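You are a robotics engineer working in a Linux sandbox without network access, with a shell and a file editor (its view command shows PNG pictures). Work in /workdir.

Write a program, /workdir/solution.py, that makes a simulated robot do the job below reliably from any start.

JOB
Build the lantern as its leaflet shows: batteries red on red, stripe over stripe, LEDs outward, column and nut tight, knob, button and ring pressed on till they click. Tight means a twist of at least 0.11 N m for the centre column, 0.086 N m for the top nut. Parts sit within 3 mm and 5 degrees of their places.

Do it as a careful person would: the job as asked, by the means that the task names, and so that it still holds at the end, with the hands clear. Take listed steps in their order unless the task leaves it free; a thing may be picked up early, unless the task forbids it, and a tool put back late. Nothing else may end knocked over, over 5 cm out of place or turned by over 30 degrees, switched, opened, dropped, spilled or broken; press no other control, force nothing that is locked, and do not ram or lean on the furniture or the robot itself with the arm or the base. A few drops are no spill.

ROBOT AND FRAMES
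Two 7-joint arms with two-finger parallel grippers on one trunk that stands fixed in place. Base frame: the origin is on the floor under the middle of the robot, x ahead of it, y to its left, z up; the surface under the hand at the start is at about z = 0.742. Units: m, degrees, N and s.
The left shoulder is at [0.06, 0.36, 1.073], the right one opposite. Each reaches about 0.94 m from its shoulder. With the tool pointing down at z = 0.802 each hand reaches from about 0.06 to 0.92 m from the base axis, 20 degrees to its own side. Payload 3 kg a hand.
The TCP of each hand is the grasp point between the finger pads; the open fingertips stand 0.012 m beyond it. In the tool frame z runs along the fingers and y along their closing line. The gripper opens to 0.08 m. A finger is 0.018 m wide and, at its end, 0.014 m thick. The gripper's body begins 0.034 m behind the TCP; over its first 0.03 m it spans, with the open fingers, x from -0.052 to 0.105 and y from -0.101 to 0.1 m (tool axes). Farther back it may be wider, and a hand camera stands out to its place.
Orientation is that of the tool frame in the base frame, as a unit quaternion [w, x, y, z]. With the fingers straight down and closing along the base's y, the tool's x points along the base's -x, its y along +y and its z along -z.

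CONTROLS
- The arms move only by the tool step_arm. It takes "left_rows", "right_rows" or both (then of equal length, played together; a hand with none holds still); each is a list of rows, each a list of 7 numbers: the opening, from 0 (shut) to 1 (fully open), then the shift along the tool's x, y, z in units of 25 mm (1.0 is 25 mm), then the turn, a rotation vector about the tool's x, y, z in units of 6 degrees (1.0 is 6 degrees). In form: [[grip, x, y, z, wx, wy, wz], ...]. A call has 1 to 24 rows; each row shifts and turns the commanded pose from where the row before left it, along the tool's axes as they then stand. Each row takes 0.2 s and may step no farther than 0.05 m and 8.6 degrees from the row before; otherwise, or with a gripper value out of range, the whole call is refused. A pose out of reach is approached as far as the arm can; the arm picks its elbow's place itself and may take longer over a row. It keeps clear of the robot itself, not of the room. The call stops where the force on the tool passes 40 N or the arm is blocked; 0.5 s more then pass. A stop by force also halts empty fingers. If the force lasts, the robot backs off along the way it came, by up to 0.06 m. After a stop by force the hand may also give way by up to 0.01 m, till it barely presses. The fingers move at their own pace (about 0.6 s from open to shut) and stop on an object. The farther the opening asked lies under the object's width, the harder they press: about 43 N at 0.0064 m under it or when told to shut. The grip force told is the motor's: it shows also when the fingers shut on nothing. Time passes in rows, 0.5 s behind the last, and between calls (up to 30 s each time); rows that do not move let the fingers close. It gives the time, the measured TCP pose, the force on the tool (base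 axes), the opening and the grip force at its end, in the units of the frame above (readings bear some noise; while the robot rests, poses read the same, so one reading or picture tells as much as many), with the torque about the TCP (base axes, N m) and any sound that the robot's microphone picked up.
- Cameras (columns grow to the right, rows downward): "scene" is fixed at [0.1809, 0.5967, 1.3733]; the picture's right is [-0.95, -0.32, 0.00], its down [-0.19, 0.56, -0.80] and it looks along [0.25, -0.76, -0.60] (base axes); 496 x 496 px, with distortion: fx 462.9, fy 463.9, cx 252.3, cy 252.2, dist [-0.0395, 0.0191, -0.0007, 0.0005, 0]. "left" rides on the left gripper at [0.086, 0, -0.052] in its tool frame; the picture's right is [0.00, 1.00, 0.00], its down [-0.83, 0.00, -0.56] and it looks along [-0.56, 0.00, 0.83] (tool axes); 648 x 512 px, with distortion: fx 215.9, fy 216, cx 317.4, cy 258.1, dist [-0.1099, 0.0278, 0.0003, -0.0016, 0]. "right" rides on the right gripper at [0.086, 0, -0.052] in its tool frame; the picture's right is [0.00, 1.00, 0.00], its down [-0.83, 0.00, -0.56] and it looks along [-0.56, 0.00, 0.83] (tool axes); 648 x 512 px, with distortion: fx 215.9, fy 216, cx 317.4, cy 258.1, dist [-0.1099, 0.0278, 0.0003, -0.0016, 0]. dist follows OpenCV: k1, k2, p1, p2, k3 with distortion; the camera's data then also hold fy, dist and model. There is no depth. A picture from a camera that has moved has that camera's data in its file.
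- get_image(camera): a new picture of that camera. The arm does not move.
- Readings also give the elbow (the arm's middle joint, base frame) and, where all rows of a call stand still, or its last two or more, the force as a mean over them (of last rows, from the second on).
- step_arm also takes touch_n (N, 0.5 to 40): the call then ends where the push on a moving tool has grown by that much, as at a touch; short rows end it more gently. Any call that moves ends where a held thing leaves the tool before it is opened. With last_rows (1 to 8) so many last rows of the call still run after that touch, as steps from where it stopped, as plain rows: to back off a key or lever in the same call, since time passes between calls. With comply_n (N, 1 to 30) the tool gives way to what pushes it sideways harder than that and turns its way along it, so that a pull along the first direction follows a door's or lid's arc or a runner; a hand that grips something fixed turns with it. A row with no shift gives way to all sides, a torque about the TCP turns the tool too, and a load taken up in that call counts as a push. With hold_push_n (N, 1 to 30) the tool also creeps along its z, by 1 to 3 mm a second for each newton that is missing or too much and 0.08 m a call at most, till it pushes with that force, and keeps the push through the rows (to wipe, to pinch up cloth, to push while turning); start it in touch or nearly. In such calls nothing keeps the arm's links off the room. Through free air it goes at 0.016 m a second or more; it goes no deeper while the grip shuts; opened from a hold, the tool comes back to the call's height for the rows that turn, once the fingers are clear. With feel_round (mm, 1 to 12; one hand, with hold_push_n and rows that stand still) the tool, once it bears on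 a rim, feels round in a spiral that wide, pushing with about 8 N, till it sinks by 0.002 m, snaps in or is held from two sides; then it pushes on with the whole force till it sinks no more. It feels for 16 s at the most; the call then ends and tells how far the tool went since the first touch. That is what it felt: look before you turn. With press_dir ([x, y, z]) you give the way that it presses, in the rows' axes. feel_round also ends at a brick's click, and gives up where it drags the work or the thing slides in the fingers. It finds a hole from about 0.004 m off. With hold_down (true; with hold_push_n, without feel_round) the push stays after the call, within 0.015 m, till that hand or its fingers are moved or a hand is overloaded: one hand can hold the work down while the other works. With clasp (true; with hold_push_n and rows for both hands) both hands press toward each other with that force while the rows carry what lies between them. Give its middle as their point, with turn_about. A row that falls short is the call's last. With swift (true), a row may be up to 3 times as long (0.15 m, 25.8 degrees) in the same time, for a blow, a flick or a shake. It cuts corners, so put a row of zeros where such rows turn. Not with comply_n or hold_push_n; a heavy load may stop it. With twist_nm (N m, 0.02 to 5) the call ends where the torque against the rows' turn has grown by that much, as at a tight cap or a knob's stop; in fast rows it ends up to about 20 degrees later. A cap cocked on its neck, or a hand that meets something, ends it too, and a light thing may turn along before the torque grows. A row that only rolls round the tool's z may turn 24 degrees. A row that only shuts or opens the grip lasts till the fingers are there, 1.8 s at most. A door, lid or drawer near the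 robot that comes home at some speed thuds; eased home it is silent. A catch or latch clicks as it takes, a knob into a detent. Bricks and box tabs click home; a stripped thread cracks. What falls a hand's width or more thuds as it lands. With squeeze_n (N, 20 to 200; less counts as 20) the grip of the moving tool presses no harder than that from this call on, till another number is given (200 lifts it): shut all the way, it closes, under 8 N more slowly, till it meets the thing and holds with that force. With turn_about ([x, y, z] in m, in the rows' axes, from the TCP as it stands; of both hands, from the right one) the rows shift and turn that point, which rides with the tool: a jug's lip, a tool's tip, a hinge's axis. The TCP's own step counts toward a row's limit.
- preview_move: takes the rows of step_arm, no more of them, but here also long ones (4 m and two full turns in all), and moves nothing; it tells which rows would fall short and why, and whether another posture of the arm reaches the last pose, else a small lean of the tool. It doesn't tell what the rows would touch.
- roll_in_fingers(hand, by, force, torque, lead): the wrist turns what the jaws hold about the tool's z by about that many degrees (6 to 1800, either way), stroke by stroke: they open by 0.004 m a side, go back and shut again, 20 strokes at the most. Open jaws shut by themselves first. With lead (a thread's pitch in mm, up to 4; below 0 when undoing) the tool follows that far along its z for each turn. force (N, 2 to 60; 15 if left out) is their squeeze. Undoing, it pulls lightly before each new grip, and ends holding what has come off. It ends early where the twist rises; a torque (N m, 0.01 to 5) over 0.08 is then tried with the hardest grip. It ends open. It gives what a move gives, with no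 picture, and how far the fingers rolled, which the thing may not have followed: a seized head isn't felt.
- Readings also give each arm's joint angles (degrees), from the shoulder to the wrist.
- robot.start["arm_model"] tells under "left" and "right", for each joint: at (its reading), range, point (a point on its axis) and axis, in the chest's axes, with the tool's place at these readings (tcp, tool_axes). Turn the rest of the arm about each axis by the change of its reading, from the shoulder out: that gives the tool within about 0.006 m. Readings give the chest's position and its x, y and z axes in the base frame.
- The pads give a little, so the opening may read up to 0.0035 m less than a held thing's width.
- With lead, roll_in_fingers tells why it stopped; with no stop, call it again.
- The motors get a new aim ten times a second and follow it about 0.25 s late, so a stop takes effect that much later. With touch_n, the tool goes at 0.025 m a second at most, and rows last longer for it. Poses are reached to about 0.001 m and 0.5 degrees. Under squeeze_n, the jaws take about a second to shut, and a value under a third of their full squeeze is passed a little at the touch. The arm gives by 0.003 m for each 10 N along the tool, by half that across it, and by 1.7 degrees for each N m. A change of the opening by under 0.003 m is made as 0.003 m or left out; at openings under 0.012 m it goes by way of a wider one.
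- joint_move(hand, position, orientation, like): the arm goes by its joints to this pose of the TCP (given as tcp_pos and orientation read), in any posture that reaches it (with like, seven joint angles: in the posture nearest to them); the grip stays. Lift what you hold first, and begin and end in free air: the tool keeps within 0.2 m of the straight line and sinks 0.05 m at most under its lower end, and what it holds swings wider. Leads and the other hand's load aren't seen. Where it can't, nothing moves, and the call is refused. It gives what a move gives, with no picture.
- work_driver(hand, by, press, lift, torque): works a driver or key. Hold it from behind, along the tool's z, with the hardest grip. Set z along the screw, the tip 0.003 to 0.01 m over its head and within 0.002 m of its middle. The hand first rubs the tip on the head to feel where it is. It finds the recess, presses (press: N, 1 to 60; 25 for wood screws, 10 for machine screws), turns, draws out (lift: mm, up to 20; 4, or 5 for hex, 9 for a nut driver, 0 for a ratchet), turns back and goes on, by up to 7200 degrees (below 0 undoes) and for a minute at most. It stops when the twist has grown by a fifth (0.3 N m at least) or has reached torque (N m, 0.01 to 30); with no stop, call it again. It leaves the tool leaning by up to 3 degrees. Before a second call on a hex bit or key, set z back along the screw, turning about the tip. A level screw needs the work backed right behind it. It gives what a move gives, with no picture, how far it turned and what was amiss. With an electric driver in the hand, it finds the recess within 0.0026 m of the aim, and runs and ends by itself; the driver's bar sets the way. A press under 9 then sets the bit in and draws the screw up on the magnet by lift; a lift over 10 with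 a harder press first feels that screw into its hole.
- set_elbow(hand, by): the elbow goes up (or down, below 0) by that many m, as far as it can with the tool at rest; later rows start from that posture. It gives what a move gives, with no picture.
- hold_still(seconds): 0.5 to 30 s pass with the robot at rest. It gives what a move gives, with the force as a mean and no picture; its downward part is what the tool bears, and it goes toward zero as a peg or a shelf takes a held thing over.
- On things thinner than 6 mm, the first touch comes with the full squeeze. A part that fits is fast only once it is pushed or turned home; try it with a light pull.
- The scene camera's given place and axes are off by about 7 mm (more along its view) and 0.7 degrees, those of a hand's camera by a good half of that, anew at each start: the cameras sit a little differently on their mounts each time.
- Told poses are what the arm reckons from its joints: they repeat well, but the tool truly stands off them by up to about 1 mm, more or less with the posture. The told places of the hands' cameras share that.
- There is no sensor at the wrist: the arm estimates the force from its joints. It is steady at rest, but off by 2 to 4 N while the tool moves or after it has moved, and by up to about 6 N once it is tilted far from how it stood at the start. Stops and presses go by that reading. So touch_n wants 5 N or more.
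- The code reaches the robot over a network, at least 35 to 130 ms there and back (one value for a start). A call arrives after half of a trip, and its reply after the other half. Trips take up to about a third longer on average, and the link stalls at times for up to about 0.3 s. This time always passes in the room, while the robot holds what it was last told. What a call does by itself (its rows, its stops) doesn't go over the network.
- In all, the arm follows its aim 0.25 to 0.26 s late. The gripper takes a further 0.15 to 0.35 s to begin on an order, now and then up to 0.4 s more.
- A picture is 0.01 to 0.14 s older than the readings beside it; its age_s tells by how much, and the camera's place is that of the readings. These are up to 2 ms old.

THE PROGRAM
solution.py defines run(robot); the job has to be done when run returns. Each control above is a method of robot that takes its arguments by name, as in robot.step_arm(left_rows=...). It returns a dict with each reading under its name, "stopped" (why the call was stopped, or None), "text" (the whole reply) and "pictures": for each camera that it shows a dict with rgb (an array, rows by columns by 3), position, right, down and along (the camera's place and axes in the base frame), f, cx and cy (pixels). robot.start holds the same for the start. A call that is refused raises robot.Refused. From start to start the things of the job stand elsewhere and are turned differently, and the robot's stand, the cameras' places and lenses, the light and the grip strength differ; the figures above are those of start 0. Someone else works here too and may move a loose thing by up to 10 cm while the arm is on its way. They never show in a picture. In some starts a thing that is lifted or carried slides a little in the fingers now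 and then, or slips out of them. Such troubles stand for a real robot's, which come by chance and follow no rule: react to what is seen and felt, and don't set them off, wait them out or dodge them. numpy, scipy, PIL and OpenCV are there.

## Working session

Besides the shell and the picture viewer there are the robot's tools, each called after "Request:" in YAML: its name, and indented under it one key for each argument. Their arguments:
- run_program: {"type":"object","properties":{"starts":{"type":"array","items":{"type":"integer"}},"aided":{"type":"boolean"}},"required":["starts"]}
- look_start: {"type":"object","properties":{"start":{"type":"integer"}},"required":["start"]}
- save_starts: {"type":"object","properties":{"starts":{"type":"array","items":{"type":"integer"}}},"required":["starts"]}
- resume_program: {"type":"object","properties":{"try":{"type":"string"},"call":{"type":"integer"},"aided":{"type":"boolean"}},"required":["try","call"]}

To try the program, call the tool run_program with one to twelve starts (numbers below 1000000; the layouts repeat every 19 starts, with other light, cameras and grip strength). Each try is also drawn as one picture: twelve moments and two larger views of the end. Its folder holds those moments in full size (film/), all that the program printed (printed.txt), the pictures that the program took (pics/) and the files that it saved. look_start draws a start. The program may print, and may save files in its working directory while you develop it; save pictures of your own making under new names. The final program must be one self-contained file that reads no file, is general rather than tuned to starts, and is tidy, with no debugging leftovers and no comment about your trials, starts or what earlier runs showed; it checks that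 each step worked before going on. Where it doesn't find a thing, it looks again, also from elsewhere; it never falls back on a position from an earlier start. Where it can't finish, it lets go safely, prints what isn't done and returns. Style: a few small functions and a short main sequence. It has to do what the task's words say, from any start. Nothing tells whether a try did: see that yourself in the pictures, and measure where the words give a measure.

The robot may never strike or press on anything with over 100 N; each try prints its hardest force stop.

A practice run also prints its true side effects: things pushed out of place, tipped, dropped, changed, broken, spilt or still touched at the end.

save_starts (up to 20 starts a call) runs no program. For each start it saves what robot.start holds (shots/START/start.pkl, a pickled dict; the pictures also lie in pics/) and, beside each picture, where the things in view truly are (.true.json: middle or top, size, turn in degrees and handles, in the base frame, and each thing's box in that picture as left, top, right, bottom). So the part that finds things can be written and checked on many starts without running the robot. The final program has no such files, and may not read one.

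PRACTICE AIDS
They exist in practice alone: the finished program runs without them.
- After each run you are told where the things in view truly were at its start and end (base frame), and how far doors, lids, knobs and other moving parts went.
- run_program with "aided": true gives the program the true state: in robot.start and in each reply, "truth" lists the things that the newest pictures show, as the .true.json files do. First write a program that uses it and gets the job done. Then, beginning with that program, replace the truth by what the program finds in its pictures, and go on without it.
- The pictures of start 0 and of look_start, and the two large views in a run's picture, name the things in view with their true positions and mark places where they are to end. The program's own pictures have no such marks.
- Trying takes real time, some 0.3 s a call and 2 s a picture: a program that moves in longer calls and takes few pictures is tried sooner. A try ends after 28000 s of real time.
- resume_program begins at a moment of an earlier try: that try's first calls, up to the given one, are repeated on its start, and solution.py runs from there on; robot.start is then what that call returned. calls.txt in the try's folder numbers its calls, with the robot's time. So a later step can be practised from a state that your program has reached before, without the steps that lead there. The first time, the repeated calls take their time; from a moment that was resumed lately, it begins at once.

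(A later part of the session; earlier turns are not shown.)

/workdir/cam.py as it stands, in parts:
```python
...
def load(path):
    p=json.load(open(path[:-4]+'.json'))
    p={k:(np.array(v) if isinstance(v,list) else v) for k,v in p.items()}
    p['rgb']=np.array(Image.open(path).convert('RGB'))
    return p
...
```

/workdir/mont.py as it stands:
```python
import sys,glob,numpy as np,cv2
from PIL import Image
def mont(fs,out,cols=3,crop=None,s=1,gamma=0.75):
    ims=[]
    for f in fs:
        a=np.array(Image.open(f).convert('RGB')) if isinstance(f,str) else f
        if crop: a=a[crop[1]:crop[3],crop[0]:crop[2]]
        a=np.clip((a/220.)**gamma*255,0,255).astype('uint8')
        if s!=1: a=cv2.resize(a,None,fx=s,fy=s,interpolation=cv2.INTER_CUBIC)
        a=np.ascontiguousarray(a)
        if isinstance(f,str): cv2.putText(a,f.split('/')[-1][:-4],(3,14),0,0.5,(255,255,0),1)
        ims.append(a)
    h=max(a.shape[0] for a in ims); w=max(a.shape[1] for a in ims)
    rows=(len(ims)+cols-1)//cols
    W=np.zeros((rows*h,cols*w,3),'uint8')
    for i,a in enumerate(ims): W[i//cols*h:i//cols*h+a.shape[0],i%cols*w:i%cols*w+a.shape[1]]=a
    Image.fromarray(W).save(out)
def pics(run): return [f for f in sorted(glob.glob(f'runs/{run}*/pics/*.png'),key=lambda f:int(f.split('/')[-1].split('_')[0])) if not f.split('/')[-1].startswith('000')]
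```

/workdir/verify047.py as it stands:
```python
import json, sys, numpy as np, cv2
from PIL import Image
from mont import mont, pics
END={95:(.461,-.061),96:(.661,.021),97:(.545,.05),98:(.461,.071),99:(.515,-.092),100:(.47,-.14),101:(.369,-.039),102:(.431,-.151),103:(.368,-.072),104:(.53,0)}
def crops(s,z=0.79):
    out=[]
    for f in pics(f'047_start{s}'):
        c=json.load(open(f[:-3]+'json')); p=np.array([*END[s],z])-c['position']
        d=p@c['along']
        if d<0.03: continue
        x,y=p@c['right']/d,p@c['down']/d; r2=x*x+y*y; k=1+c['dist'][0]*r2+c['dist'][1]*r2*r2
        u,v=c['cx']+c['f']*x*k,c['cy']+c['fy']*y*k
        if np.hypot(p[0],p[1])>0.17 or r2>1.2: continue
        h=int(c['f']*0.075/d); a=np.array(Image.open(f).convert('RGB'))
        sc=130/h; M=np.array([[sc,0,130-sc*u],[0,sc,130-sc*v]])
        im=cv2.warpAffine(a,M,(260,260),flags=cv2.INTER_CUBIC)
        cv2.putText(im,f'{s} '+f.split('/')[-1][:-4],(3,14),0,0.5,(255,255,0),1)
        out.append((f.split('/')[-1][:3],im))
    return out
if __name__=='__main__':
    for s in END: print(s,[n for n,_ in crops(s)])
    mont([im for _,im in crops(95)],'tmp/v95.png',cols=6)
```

View /workdir/tmp/ep0.png

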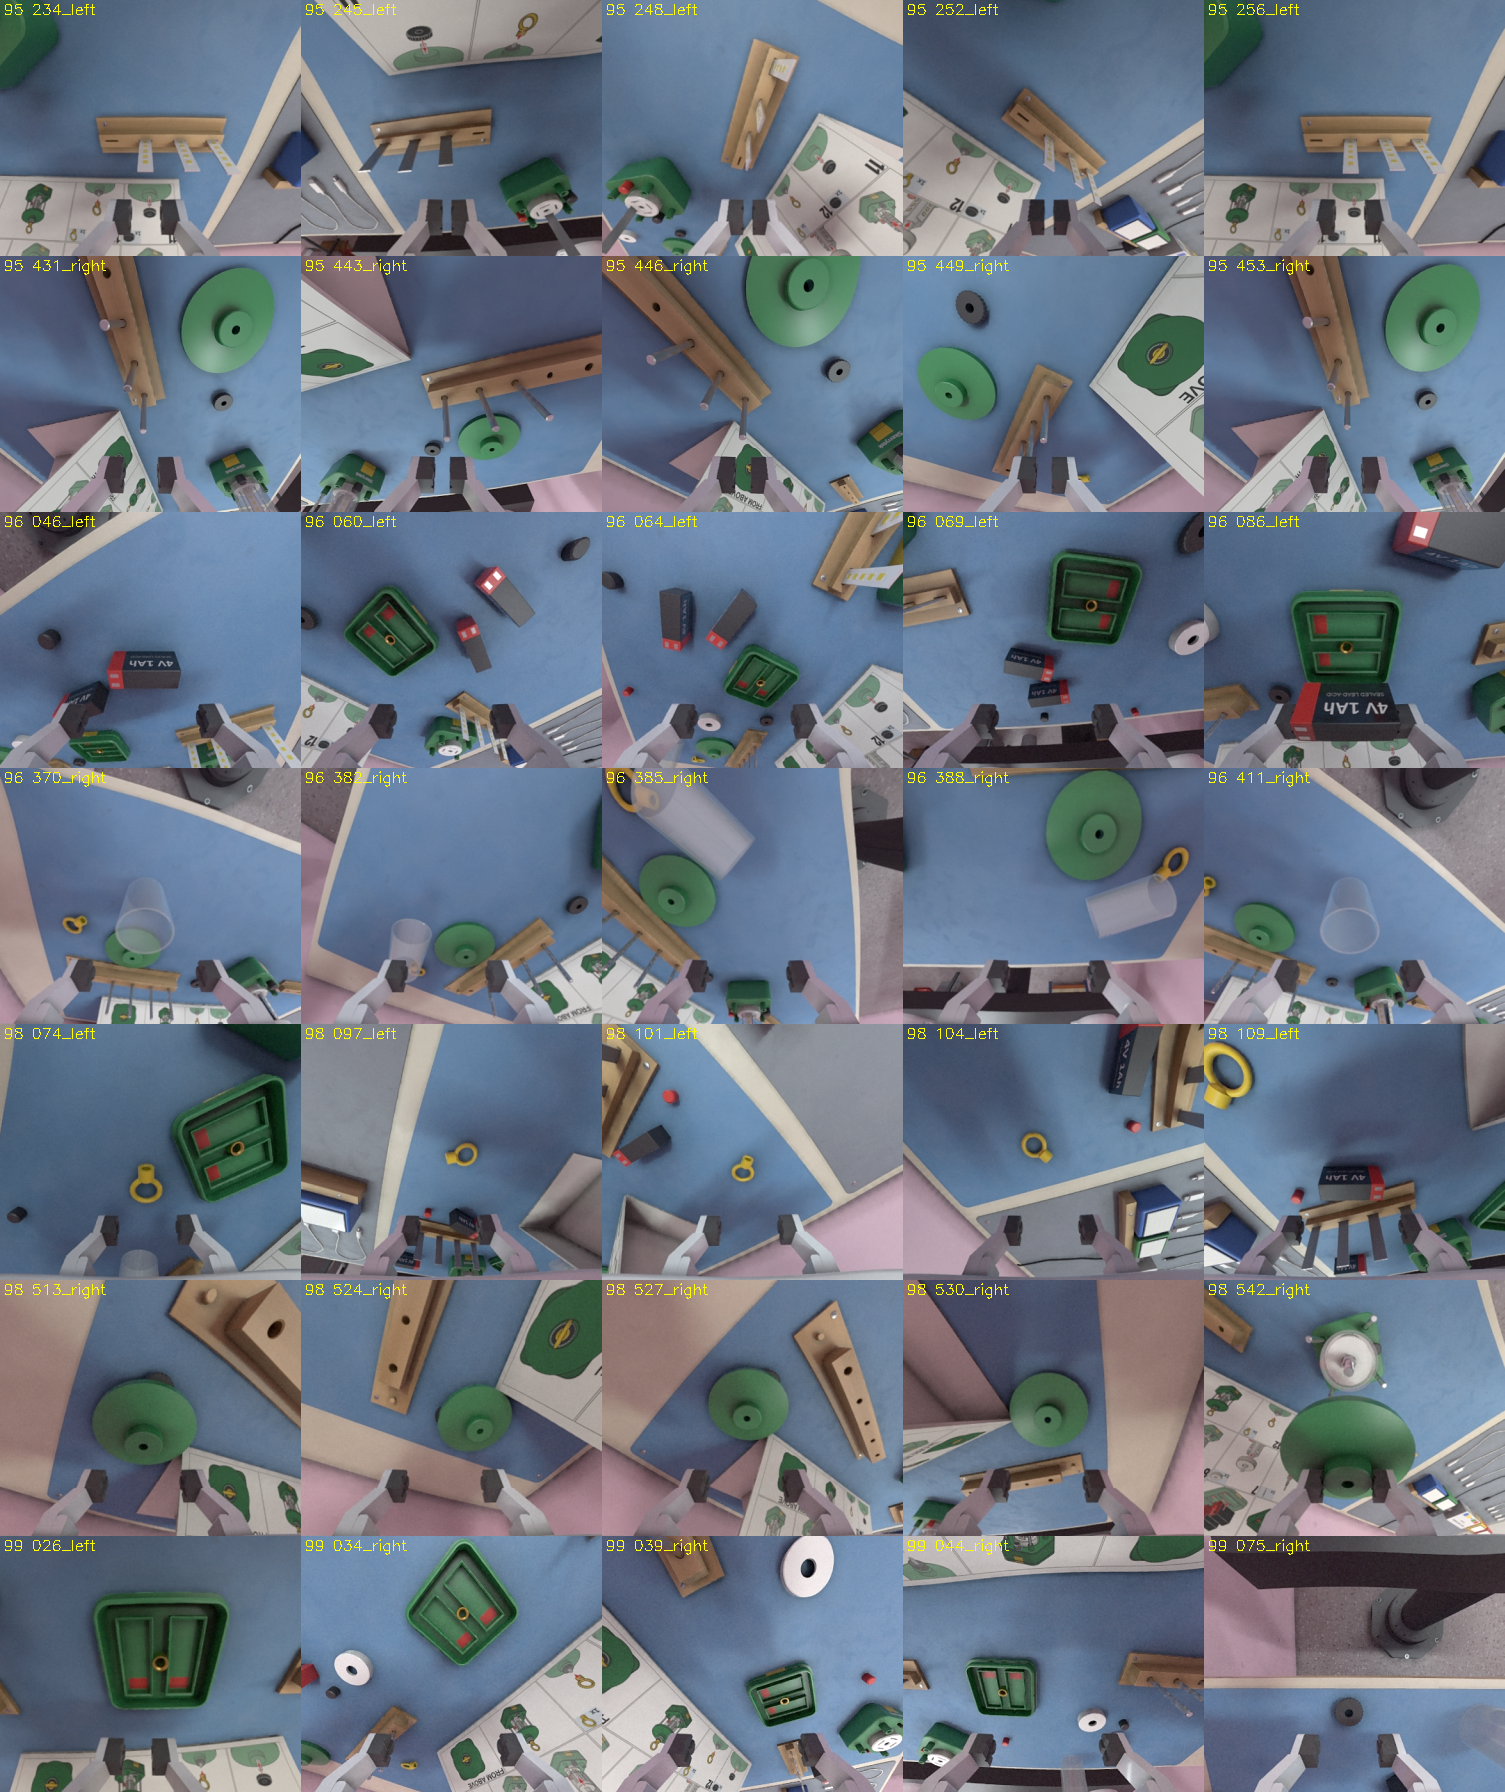

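View /workdir/tmp/ep1.png

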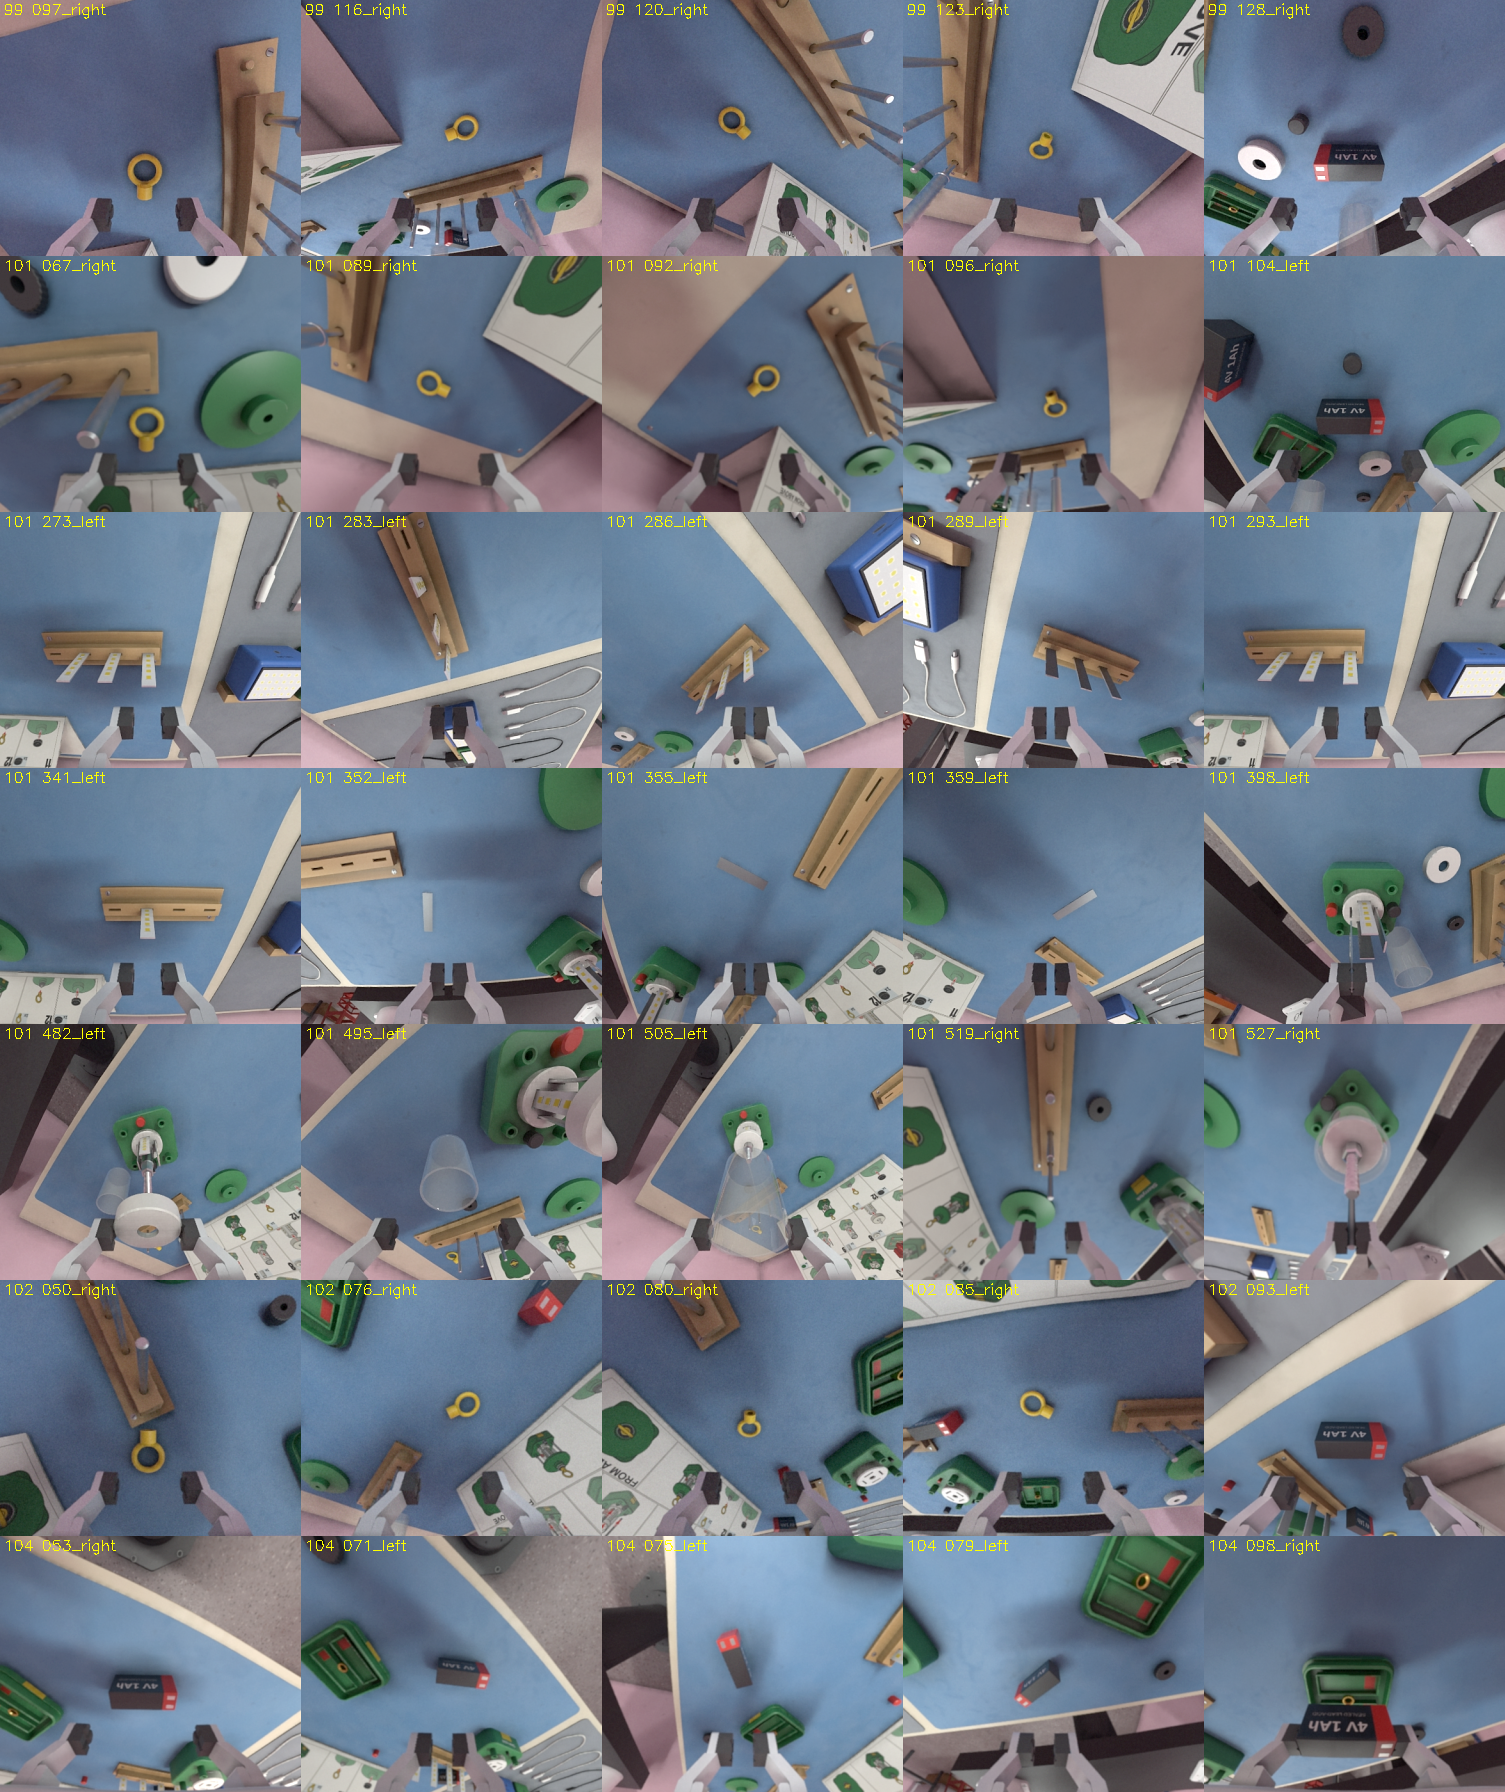

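Request:
run_program:
  starts: [105,106,107,108,109,110,111,112,113,114]

```text
start 105: the program ran to its end; ended at 926 s after 416 calls; force stops 1, the hardest at 44 N; side effects: none; picture: runs/048_start105/film.png
truly, at the start (base frame, m): lantern base middle [0.592, -0.05, 0.752], turned 108.0 degrees; battery middle [0.438, 0.315, 0.759], turned 100.0 degrees; battery middle [0.691, 0.023, 0.759], turned -109.0 degrees; lantern deck middle [0.471, 0.199, 0.768], turned -23.0 degrees; led board middle [0.641, 0.268, 0.783], turned -90.0 degrees; led board middle [0.639, 0.226, 0.783], turned -90.0 degrees; led board middle [0.639, 0.184, 0.783], turned -90.0 degrees; led board middle [0.639, 0.142, 0.783], turned -90.0 degrees; guard rod middle [0.665, -0.21, 0.794], turned -90.0 degrees; guard rod middle [0.665, -0.252, 0.794], turned -90.0 degrees; guard rod middle [0.665, -0.294, 0.794], turned -90.0 degrees; guard rod middle [0.665, -0.336, 0.794], turned -90.0 degrees; board retainer middle [0.521, -0.347, 0.749], turned 38.0 degrees; clear globe middle [0.755, -0.392, 0.788], turned -173.0 degrees; lantern hood middle [0.412, -0.481, 0.756], turned -98.0 degrees; dimmer knob middle [0.726, 0.206, 0.749], turned 174.0 degrees
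truly, at the end (base frame, m): lantern base middle [0.5, 0.001, 0.752], turned 120.0 degrees; lantern deck middle [0.501, 0.001, 0.778], turned 120.0 degrees; led board middle [0.513, 0.009, 0.827], turned 120.0 degrees; led board middle [0.642, 0.225, 0.783], turned -90.0 degrees; led board middle [0.493, 0.014, 0.827], turned -150.0 degrees; led board middle [0.508, -0.012, 0.827], turned 31.0 degrees; guard rod middle [0.665, -0.21, 0.794], turned -90.0 degrees; guard rod middle [0.665, -0.252, 0.794], turned -90.0 degrees; guard rod middle [0.665, -0.294, 0.794], turned -90.0 degrees; guard rod middle [0.665, -0.336, 0.794], turned -90.0 degrees; board retainer middle [0.521, -0.347, 0.749], turned 38.0 degrees; clear globe middle [0.755, -0.392, 0.788], turned -173.0 degrees; lantern hood middle [0.412, -0.481, 0.756], turned -98.0 degrees; dimmer knob middle [0.535, 0.021, 0.795], turned 25.0 degrees; switch button middle [0.466, -0.019, 0.795], turned 123.0 degrees; centre column middle [0.665, -0.382, 0.836], turned -90.0 degrees
Stopped, because the arm was stopped on its way. Not done: board, column, retainer, globe, rod, rod, rod, rod, hood, nut, ring

start 106: the program ran to its end; ended at 1620 s after 619 calls; force stops 0; side effects: none; picture: runs/048_start106/film.png
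truly, at the start (base frame, m): lantern base middle [0.496, -0.037, 0.752], turned -136.0 degrees; battery middle [0.595, 0.114, 0.759], turned 111.0 degrees; battery middle [0.65, 0.341, 0.759], turned 1.0 degrees; lantern deck middle [0.415, 0.344, 0.768], turned -157.0 degrees; led board middle [0.591, 0.368, 0.783], turned -90.0 degrees; led board middle [0.589, 0.326, 0.783], turned -90.0 degrees; led board middle [0.589, 0.284, 0.783], turned -90.0 degrees; led board middle [0.589, 0.242, 0.783], turned -90.0 degrees; guard rod middle [0.615, -0.11, 0.794], turned -90.0 degrees; guard rod middle [0.615, -0.152, 0.794], turned -90.0 degrees; guard rod middle [0.615, -0.194, 0.794], turned -90.0 degrees; guard rod middle [0.615, -0.236, 0.794], turned -90.0 degrees; board retainer middle [0.339, -0.23, 0.749], turned -111.0 degrees; clear globe middle [0.438, -0.187, 0.788], turned 94.0 degrees; lantern hood middle [0.433, -0.356, 0.756], turned 87.0 degrees; dimmer knob middle [0.374, -0.147, 0.749], turned -176.0 degrees
truly, at the end (base frame, m): lantern base middle [0.461, 0.033, 0.752], turned -157.0 degrees; lantern deck middle [0.461, 0.033, 0.778], turned -157.0 degrees; guard rod middle [0.445, -0.007, 0.834], turned -110.0 degrees; clear globe middle [0.461, 0.033, 0.834], turned 101.0 degrees; lantern hood middle [0.461, 0.034, 0.887], turned 125.0 degrees; dimmer knob middle [0.446, 0.07, 0.795], turned 146.0 degrees; switch button middle [0.477, -0.004, 0.795], turned -134.0 degrees; centre column middle [0.461, 0.033, 0.837], turned -64.0 degrees; top nut middle [0.461, 0.033, 0.907], turned -19.0 degrees; hanging ring middle [0.461, 0.033, 0.94], turned -156.0 degrees

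start 107: the program ran to its end; ended at 1840 s after 735 calls; force stops 0; side effects: none; picture: runs/048_start107/film.png
truly, at the start (base frame, m): lantern base middle [0.383, -0.009, 0.752], turned -70.0 degrees; battery middle [0.513, -0.011, 0.759], turned -4.0 degrees; battery middle [0.59, 0.079, 0.759], turned 51.0 degrees; lantern deck middle [0.357, 0.164, 0.768], turned -92.0 degrees; led board middle [0.541, 0.218, 0.783], turned -90.0 degrees; led board middle [0.539, 0.176, 0.783], turned -90.0 degrees; led board middle [0.539, 0.134, 0.783], turned -90.0 degrees; led board middle [0.539, 0.092, 0.783], turned -90.0 degrees; guard rod middle [0.565, -0.26, 0.794], turned -90.0 degrees; guard rod middle [0.565, -0.302, 0.794], turned -90.0 degrees; guard rod middle [0.565, -0.344, 0.794], turned -90.0 degrees; guard rod middle [0.565, -0.386, 0.794], turned -90.0 degrees; board retainer middle [0.358, -0.335, 0.749], turned -8.0 degrees; clear globe middle [0.707, -0.425, 0.788], turned -82.0 degrees; lantern hood middle [0.499, -0.155, 0.756], turned 166.0 degrees; dimmer knob middle [0.52, -0.285, 0.749], turned -135.0 degrees
truly, at the end (base frame, m): lantern base middle [0.382, -0.009, 0.752], turned -73.0 degrees; lantern deck middle [0.381, -0.009, 0.778], turned -73.0 degrees; led board middle [0.396, -0.004, 0.827], turned 107.0 degrees; led board middle [0.378, 0.004, 0.827], turned -163.0 degrees; led board middle [0.367, -0.013, 0.827], turned -73.0 degrees; guard rod middle [0.402, 0.03, 0.834], turned -118.0 degrees; guard rod middle [0.361, -0.047, 0.834], turned 152.0 degrees; guard rod middle [0.343, 0.012, 0.834], turned 152.0 degrees; clear globe middle [0.381, -0.009, 0.834], turned -35.0 degrees; lantern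 hood middle [0.382, -0.01, 0.887], turned -178.0 degrees; dimmer knob middle [0.343, -0.021, 0.795], turned 62.0 degrees; switch button middle [0.42, 0.003, 0.795], turned 171.0 degrees; centre column middle [0.382, -0.009, 0.837], turned -40.0 degrees; top nut middle [0.382, -0.009, 0.907], turned -139.0 degrees; hanging ring middle [0.382, -0.009, 0.94], turned 107.0 degrees

start 108: the program ran to its end; ended at 1513 s after 536 calls; force stops 0; side effects: none; picture: runs/048_start108/film.png
truly, at the start (base frame, m): lantern base middle [0.58, -0.054, 0.752], turned 89.0 degrees; battery middle [0.565, 0.155, 0.759], turned 63.0 degrees; battery middle [0.552, 0.065, 0.759], turned 151.0 degrees; lantern deck middle [0.436, 0.031, 0.768], turned 163.0 degrees; led board middle [0.641, 0.268, 0.783], turned -90.0 degrees; led board middle [0.639, 0.226, 0.783], turned -90.0 degrees; led board middle [0.639, 0.184, 0.783], turned -90.0 degrees; led board middle [0.639, 0.142, 0.783], turned -90.0 degrees; guard rod middle [0.665, -0.21, 0.794], turned -90.0 degrees; guard rod middle [0.665, -0.252, 0.794], turned -90.0 degrees; guard rod middle [0.665, -0.294, 0.794], turned -90.0 degrees; guard rod middle [0.665, -0.336, 0.794], turned -90.0 degrees; board retainer middle [0.708, -0.115, 0.749], turned 86.0 degrees; clear globe middle [0.419, -0.155, 0.788], turned -64.0 degrees; lantern hood middle [0.575, -0.303, 0.756], turned -97.0 degrees; dimmer knob middle [0.617, 0.024, 0.749], turned 102.0 degrees
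truly, at the end (base frame, m): lantern base middle [0.581, -0.06, 0.752], turned 78.0 degrees; lantern deck middle [0.581, -0.06, 0.778], turned 78.0 degrees; led board middle [0.568, -0.057, 0.827], turned -102.0 degrees; led board middle [0.584, -0.048, 0.827], turned 168.0 degrees; guard rod middle [0.557, -0.024, 0.834], turned -57.0 degrees; guard rod middle [0.544, -0.084, 0.834], turned 33.0 degrees; guard rod middle [0.617, -0.036, 0.834], turned -57.0 degrees; clear globe middle [0.58, -0.061, 0.834], turned -44.0 degrees; lantern hood middle [0.58, -0.061, 0.887], turned -70.0 degrees; dimmer knob middle [0.62, -0.069, 0.795], turned -135.0 degrees; switch button middle [0.542, -0.052, 0.795], turned 165.0 degrees; centre column middle [0.581, -0.06, 0.837], turned -79.0 degrees; top nut middle [0.581, -0.06, 0.907], turned -9.0 degrees; hanging ring middle [0.581, -0.06, 0.94], turned -103.0 degrees

start 109: the program ran to its end; ended at 1616 s after 615 calls; force stops 0; side effects: none; picture: runs/048_start109/film.png
truly, at the start (base frame, m): lantern base middle [0.505, -0.177, 0.752], turned 4.0 degrees; battery middle [0.668, -0.054, 0.759], turned -106.0 degrees; battery middle [0.389, -0.152, 0.759], turned -160.0 degrees; lantern deck middle [0.358, 0.157, 0.768], turned 120.0 degrees; led board middle [0.591, 0.218, 0.783], turned -90.0 degrees; led board middle [0.589, 0.176, 0.783], turned -90.0 degrees; led board middle [0.589, 0.134, 0.783], turned -90.0 degrees; led board middle [0.589, 0.092, 0.783], turned -90.0 degrees; guard rod middle [0.615, -0.26, 0.794], turned -90.0 degrees; guard rod middle [0.615, -0.302, 0.794], turned -90.0 degrees; guard rod middle [0.615, -0.344, 0.794], turned -90.0 degrees; guard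 rod middle [0.615, -0.386, 0.794], turned -90.0 degrees; board retainer middle [0.617, -0.182, 0.749], turned -35.0 degrees; clear globe middle [0.784, -0.437, 0.788], turned 129.0 degrees; lantern hood middle [0.409, -0.467, 0.756], turned -10.0 degrees; dimmer knob middle [0.723, 0.155, 0.749], turned -163.0 degrees
truly, at the end (base frame, m): lantern base middle [0.416, -0.023, 0.752], turned -5.0 degrees; lantern deck middle [0.416, -0.023, 0.778], turned -5.0 degrees; led board middle [0.417, -0.01, 0.827], turned 175.0 degrees; led board middle [0.401, -0.021, 0.827], turned -95.0 degrees; guard rod middle [0.45, 0.005, 0.834], turned -140.0 degrees; guard rod middle [0.388, 0.011, 0.834], turned -49.0 degrees; guard rod middle [0.383, -0.051, 0.834], turned -4.0 degrees; clear globe middle [0.416, -0.023, 0.834], turned 139.0 degrees; lantern hood middle [0.417, -0.023, 0.887], turned 48.0 degrees; dimmer knob middle [0.413, -0.063, 0.795], turned 148.0 degrees; switch button middle [0.42, 0.017, 0.795], turned 165.0 degrees; centre column middle [0.416, -0.023, 0.837], turned -56.0 degrees; top nut middle [0.416, -0.023, 0.907], turned -41.0 degrees; hanging ring middle [0.416, -0.023, 0.94], turned -6.0 degrees

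start 110: the program ran to its end; ended at 1703 s after 630 calls; force stops 1, the hardest at 40 N; side effects: none; picture: runs/048_start110/film.png
truly, at the start (base frame, m): lantern base middle [0.579, -0.057, 0.752], turned -14.0 degrees; battery middle [0.479, 0.035, 0.759], turned 98.0 degrees; battery middle [0.627, 0.15, 0.759], turned -165.0 degrees; lantern deck middle [0.49, 0.154, 0.768], turned 27.0 degrees; led board middle [0.691, 0.268, 0.783], turned -90.0 degrees; led board middle [0.689, 0.226, 0.783], turned -90.0 degrees; led board middle [0.689, 0.184, 0.783], turned -90.0 degrees; led board middle [0.689, 0.142, 0.783], turned -90.0 degrees; guard rod middle [0.715, -0.21, 0.794], turned -90.0 degrees; guard rod middle [0.715, -0.252, 0.794], turned -90.0 degrees; guard rod middle [0.715, -0.294, 0.794], turned -90.0 degrees; guard rod middle [0.715, -0.336, 0.794], turned -90.0 degrees; board retainer middle [0.445, -0.105, 0.749], turned -6.0 degrees; clear globe middle [0.648, -0.213, 0.788], turned 172.0 degrees; lantern hood middle [0.529, -0.263, 0.756], turned 8.0 degrees; dimmer knob middle [0.612, 0.233, 0.749], turned -130.0 degrees
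truly, at the end (base frame, m): lantern base middle [0.579, -0.062, 0.752], turned -19.0 degrees; lantern deck middle [0.579, -0.062, 0.778], turned -19.0 degrees; clear globe middle [0.579, -0.062, 0.834], turned -177.0 degrees; lantern hood middle [0.579, -0.062, 0.887], turned 22.0 degrees; dimmer knob middle [0.566, -0.1, 0.795], turned 120.0 degrees; centre column middle [0.579, -0.062, 0.837], turned -72.0 degrees; top nut middle [0.579, -0.062, 0.907], turned 157.0 degrees; hanging ring middle [0.579, -0.062, 0.94], turned -19.0 degrees

start 111: the program ran to its end; ended at 1569 s after 597 calls; force stops 0; side effects: none; picture: runs/048_start111/film.png
truly, at the start (base frame, m): lantern base middle [0.713, -0.131, 0.752], turned -12.0 degrees; battery middle [0.469, 0.087, 0.759], turned -90.0 degrees; battery middle [0.831, 0.127, 0.759], turned -142.0 degrees; lantern deck middle [0.565, 0.047, 0.768], turned -11.0 degrees; led board middle [0.691, 0.218, 0.783], turned -90.0 degrees; led board middle [0.689, 0.176, 0.783], turned -90.0 degrees; led board middle [0.689, 0.134, 0.783], turned -90.0 degrees; led board middle [0.689, 0.092, 0.783], turned -90.0 degrees; guard rod middle [0.715, -0.26, 0.794], turned -90.0 degrees; guard rod middle [0.715, -0.302, 0.794], turned -90.0 degrees; guard rod middle [0.715, -0.344, 0.794], turned -90.0 degrees; guard rod middle [0.715, -0.386, 0.794], turned -90.0 degrees; board retainer middle [0.569, -0.149, 0.749], turned -55.0 degrees; clear globe middle [0.782, -0.516, 0.788], turned 71.0 degrees; lantern hood middle [0.553, -0.516, 0.756], turned -174.0 degrees; dimmer knob middle [0.767, -0.252, 0.749], turned -130.0 degrees
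truly, at the end (base frame, m): lantern base middle [0.629, -0.067, 0.752], turned -10.0 degrees; lantern deck middle [0.629, -0.067, 0.778], turned -10.0 degrees; clear globe middle [0.628, -0.067, 0.834], turned 119.0 degrees; lantern hood middle [0.629, -0.066, 0.887], turned -138.0 degrees; dimmer knob middle [0.622, -0.106, 0.795], turned -64.0 degrees; centre column middle [0.629, -0.067, 0.837], turned -83.0 degrees; top nut middle [0.629, -0.067, 0.907], turned -16.0 degrees; hanging ring middle [0.629, -0.067, 0.94], turned -11.0 degrees

start 112: the program ran to its end; ended at 1445 s after 549 calls; force stops 0; side effects: none; picture: runs/048_start112/film.png
truly, at the start (base frame, m): lantern base middle [0.517, -0.094, 0.752], turned 40.0 degrees; battery middle [0.698, 0.176, 0.759], turned -100.0 degrees; battery middle [0.492, -0.22, 0.759], turned 138.0 degrees; lantern deck middle [0.481, 0.153, 0.768], turned 136.0 degrees; led board middle [0.641, 0.268, 0.783], turned -90.0 degrees; led board middle [0.639, 0.226, 0.783], turned -90.0 degrees; led board middle [0.639, 0.184, 0.783], turned -90.0 degrees; led board middle [0.639, 0.142, 0.783], turned -90.0 degrees; guard rod middle [0.665, -0.21, 0.794], turned -90.0 degrees; guard rod middle [0.665, -0.252, 0.794], turned -90.0 degrees; guard rod middle [0.665, -0.294, 0.794], turned -90.0 degrees; guard rod middle [0.665, -0.336, 0.794], turned -90.0 degrees; board retainer middle [0.367, -0.21, 0.749], turned 106.0 degrees; clear globe middle [0.607, -0.413, 0.788], turned 100.0 degrees; lantern hood middle [0.403, -0.413, 0.756], turned 104.0 degrees; dimmer knob middle [0.693, 0.03, 0.749], turned 35.0 degrees
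truly, at the end (base frame, m): lantern base middle [0.48, -0.012, 0.752], turned 27.0 degrees; lantern deck middle [0.48, -0.012, 0.778], turned 27.0 degrees; guard rod middle [0.467, -0.053, 0.834], turned 51.0 degrees; clear globe middle [0.48, -0.011, 0.834], turned 155.0 degrees; lantern hood middle [0.481, -0.011, 0.887], turned 158.0 degrees; dimmer knob middle [0.498, -0.047, 0.795], turned 2.0 degrees; centre column middle [0.48, -0.012, 0.837], turned -57.0 degrees; top nut middle [0.48, -0.012, 0.907], turned -52.0 degrees; hanging ring middle [0.48, -0.012, 0.94], turned 26.0 degrees

start 113: the program ran to its end; ended at 1520 s after 631 calls; force stops 0; side effects: none; picture: runs/048_start113/film.png
truly, at the start (base frame, m): lantern base middle [0.563, 0.032, 0.752], turned -77.0 degrees; battery middle [0.78, 0.283, 0.759], turned 15.0 degrees; battery middle [0.388, 0.333, 0.759], turned -16.0 degrees; lantern deck middle [0.513, 0.384, 0.768], turned 86.0 degrees; led board middle [0.591, 0.368, 0.783], turned -90.0 degrees; led board middle [0.589, 0.326, 0.783], turned -90.0 degrees; led board middle [0.589, 0.284, 0.783], turned -90.0 degrees; led board middle [0.589, 0.242, 0.783], turned -90.0 degrees; guard rod middle [0.615, -0.11, 0.794], turned -90.0 degrees; guard rod middle [0.615, -0.152, 0.794], turned -90.0 degrees; guard rod middle [0.615, -0.194, 0.794], turned -90.0 degrees; guard rod middle [0.615, -0.236, 0.794], turned -90.0 degrees; board retainer middle [0.559, -0.164, 0.749], turned -61.0 degrees; clear globe middle [0.426, -0.353, 0.788], turned 166.0 degrees; lantern hood middle [0.349, -0.198, 0.756], turned 14.0 degrees; dimmer knob middle [0.344, 0.019, 0.749], turned -143.0 degrees
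truly, at the end (base frame, m): lantern base middle [0.429, -0.018, 0.752], turned -100.0 degrees; lantern deck middle [0.429, -0.018, 0.778], turned -100.0 degrees; led board middle [0.432, -0.005, 0.827], turned 170.0 degrees; led board middle [0.417, -0.016, 0.827], turned -100.0 degrees; guard rod middle [0.465, 0.007, 0.834], turned -130.0 degrees; guard rod middle [0.405, 0.018, 0.834], turned -40.0 degrees; guard rod middle [0.394, -0.043, 0.834], turned 110.0 degrees; clear globe middle [0.429, -0.019, 0.834], turned -161.0 degrees; lantern hood middle [0.429, -0.018, 0.887], turned 32.0 degrees; dimmer knob middle [0.39, -0.011, 0.795], turned -108.0 degrees; switch button middle [0.469, -0.025, 0.795], turned -114.0 degrees; centre column middle [0.429, -0.018, 0.837], turned -76.0 degrees; top nut middle [0.429, -0.018, 0.907], turned 174.0 degrees; hanging ring middle [0.429, -0.018, 0.94], turned 80.0 degrees

start 114: the program ran to its end; ended at 1448 s after 578 calls; force stops 0; side effects: none; picture: runs/048_start114/film.png
truly, at the start (base frame, m): lantern base middle [0.55, -0.152, 0.752], turned 22.0 degrees; battery middle [0.348, -0.056, 0.759], turned -165.0 degrees; battery middle [0.427, -0.167, 0.759], turned -133.0 degrees; lantern deck middle [0.337, 0.119, 0.768], turned 37.0 degrees; led board middle [0.591, 0.168, 0.783], turned -90.0 degrees; led board middle [0.589, 0.126, 0.783], turned -90.0 degrees; led board middle [0.589, 0.084, 0.783], turned -90.0 degrees; led board middle [0.589, 0.042, 0.783], turned -90.0 degrees; guard rod middle [0.615, -0.31, 0.794], turned -90.0 degrees; guard rod middle [0.615, -0.352, 0.794], turned -90.0 degrees; guard rod middle [0.615, -0.394, 0.794], turned -90.0 degrees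; guard rod middle [0.615, -0.436, 0.794], turned -90.0 degrees; board retainer middle [0.349, -0.345, 0.749], turned 29.0 degrees; clear globe middle [0.532, -0.536, 0.788], turned 29.0 degrees; lantern hood middle [0.501, -0.361, 0.756], turned -159.0 degrees; dimmer knob middle [0.49, 0.056, 0.749], turned -153.0 degrees
truly, at the end (base frame, m): lantern base middle [0.459, -0.064, 0.752], turned 22.0 degrees; lantern deck middle [0.459, -0.064, 0.778], turned 22.0 degrees; clear globe middle [0.459, -0.064, 0.834], turned 93.0 degrees; lantern hood middle [0.459, -0.064, 0.887], turned -121.0 degrees; dimmer knob middle [0.474, -0.102, 0.795], turned 109.0 degrees; centre column middle [0.459, -0.064, 0.837], turned -72.0 degrees; top nut middle [0.459, -0.064, 0.907], turned -162.0 degrees; hanging ring middle [0.459, -0.064, 0.94], turned 22.0 degrees
```

```bash
cd /workdir && for d in runs/048_start*; do echo "$d printed: $(cat $d/printed.txt)"; done; tail -75 runs/048_start105/calls.txt | tr '\n' ';'; ls runs/048_start105/pics/*.png | tail -14; grep -n -i -v -E '^[0-9]+ [0-9.]+ s [a-z_]+$' runs/048_start105/calls.txt runs/048_start110/calls.txt | head
```

```text
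runs/048_start105 printed: Stopped, because the arm was stopped on its way. Not done: board, column, retainer, globe, rod, rod, rod, rod, hood, nut, ring
runs/048_start106 printed: 
runs/048_start107 printed: 
runs/048_start108 printed: 
runs/048_start109 printed: 
runs/048_start110 printed: 
runs/048_start111 printed: 
runs/048_start112 printed: 
runs/048_start113 printed: 
runs/048_start114 printed: 
342 733.9 s step_arm;343 735.2 s step_arm;344 735.3 s get_image;345 748.8 s step_arm;346 750.8 s step_arm;347 752.0 s step_arm;348 754.4 s step_arm;349 755.7 s step_arm;350 756.9 s step_arm;351 758.9 s step_arm;352 760.1 s step_arm;353 765.2 s step_arm;354 766.4 s step_arm;355 767.8 s step_arm;356 769.0 s step_arm;357 770.2 s step_arm;358 772.4 s step_arm;359 775.2 s step_arm;360 776.5 s step_arm;361 776.6 s get_image;362 780.9 s step_arm;363 782.1 s step_arm;364 782.3 s get_image;365 786.8 s step_arm;366 788.0 s step_arm;367 788.2 s get_image;368 803.1 s step_arm;369 805.1 s step_arm;370 806.3 s step_arm;371 808.7 s step_arm;372 810.0 s step_arm;373 811.2 s step_arm;374 812.5 s step_arm;375 813.7 s step_arm;376 816.2 s step_arm;377 817.4 s step_arm;378 822.8 s step_arm;379 824.6 s step_arm;380 827.0 s step_arm;381 831.9 s step_arm;382 833.1 s step_arm;383 833.2 s get_image;384 837.6 s step_arm;385 838.8 s step_arm;386 838.9 s get_image;387 843.2 s step_arm;388 844.4 s step_arm;389 844.5 s get_image;390 861.5 s step_arm;391 863.9 s step_arm;392 865.0 s set_elbow;393 867.0 s step_arm;394 868.2 s step_arm;395 870.6 s step_arm;396 871.9 s step_arm;397 874.1 s step_arm;398 875.3 s step_arm;399 880.7 s step_arm;400 882.5 s step_arm;401 884.7 s step_arm;402 887.4 s step_arm;403 888.6 s step_arm;404 888.7 s get_image;405 893.0 s step_arm;406 894.2 s step_arm;407 894.4 s get_image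;408 898.7 s step_arm;409 899.9 s step_arm;410 900.0 s get_image;411 916.6 s step_arm;412 918.6 s step_arm;413 919.7 s step_arm;414 922.5 s step_arm;415 923.8 s step_arm;416 926.4 s joint_move;runs/048_start105/pics/369_left.png
runs/048_start105/pics/372_left.png
runs/048_start105/pics/386_left.png
runs/048_start105/pics/389_left.png
runs/048_start105/pics/392_left.png
runs/048_start105/pics/410_left.png
runs/048_start105/pics/413_left.png
runs/048_start105/pics/416_left.png
runs/048_start105/pics/433_left.png
runs/048_start105/pics/436_left.png
runs/048_start105/pics/439_left.png
runs/048_start105/pics/455_left.png
runs/048_start105/pics/458_left.png
runs/048_start105/pics/461_left.png
```

View /workdir/runs/048_start105/film.png

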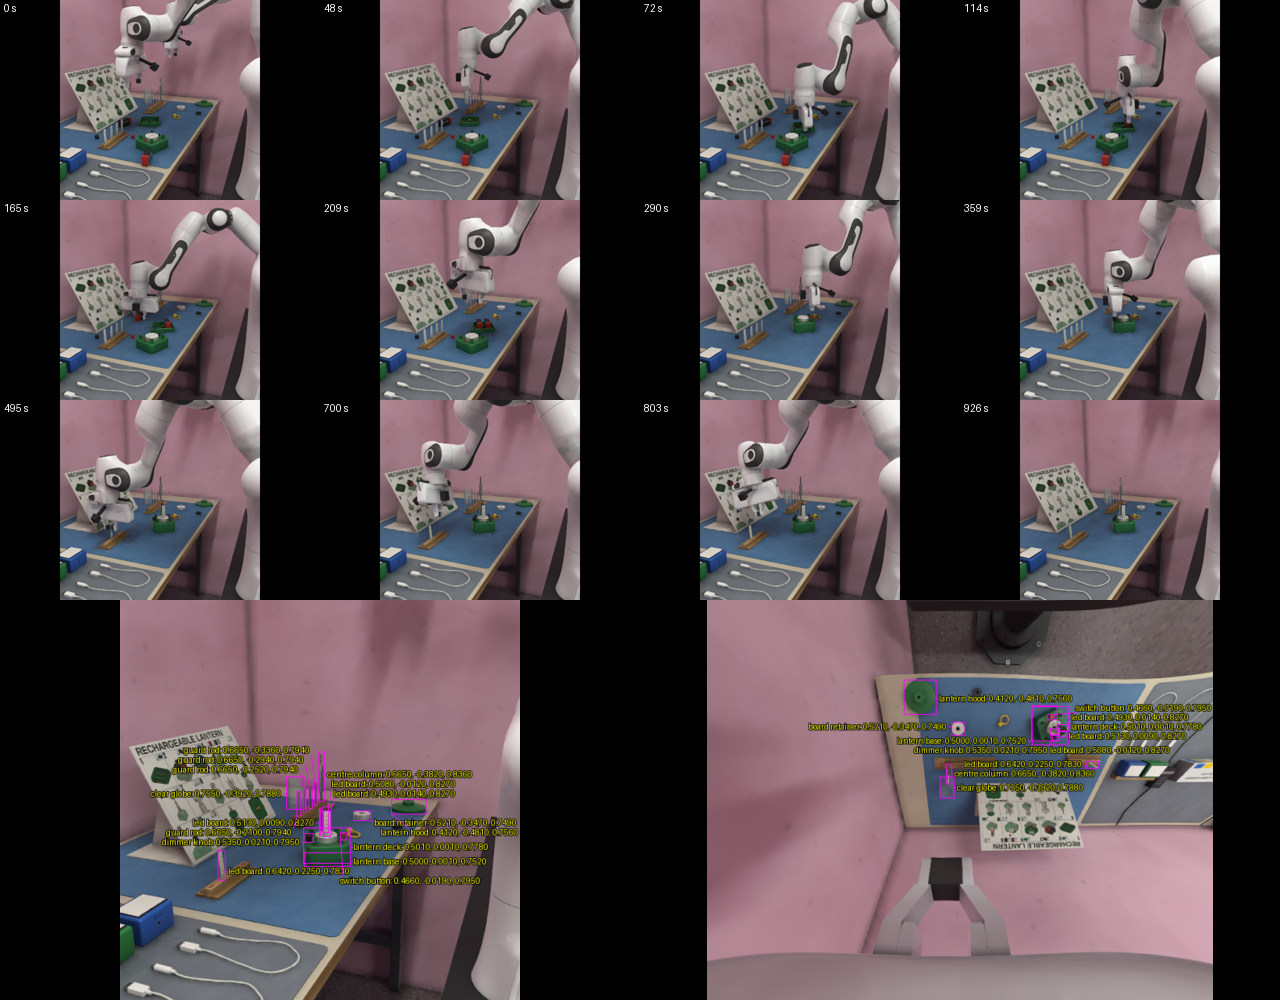

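```bash
cd /workdir && cat > v5.py <<'EOF'
from verify047 import *
F=pics('048_start105'); N=[int(f.split('/')[-1][:3]) for f in F]; print(N)
ims=[]
for f in [f for f,n in zip(F,N) if n>=245]:
    c=json.load(open(f[:-3]+'json')); p=np.array([0.639,0.226,0.78])-c['position']; d=p@c['along']
    x,y=p@c['right']/d,p@c['down']/d; r2=x*x+y*y; k=1+c['dist'][0]*r2+c['dist'][1]*r2*r2
    u,v=c['cx']+c['f']*x*k,c['cy']+c['fy']*y*k; sc=100/(c['f']*0.07/d)
    im=cv2.warpAffine(np.array(Image.open(f).convert('RGB')),np.array([[sc,0,100-sc*u],[0,sc,100-sc*v]]),(200,200),flags=cv2.INTER_CUBIC)
    cv2.putText(im,f.split('/')[-1][:-4],(3,14),0,0.5,(255,255,0),1); ims.append(im)
mont(ims,'tmp/v105.png',cols=7)
EOF
python3 v5.py; grep -n get_image runs/048_start105/calls.txt | tail -32 | cut -d: -f2 | awk '{printf "%s@%s ",$1,$2}'
```

```text
[7, 10, 12, 16, 19, 21, 27, 51, 66, 84, 101, 111, 124, 133, 151, 159, 186, 197, 220, 230, 239, 251, 261, 269, 281, 292, 295, 299, 313, 317, 321, 340, 344, 348, 366, 369, 372, 386, 389, 392, 410, 413, 416, 433, 436, 439, 455, 458, 461]
163@337.7 184@372.5 193@390.9 201@407.8 212@429.5 221@447.1 229@463.6 240@486.0 250@503.7 253@509.3 257@516.1 270@556.3 273@562.0 277@568.8 295@616.4 298@622.1 302@629.0 319@675.4 322@681.1 325@686.7 338@723.9 341@729.6 344@735.3 361@776.6 364@782.3 367@788.2 383@833.2 386@838.9 389@844.5 404@888.7 407@894.4 410@900.0 
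```

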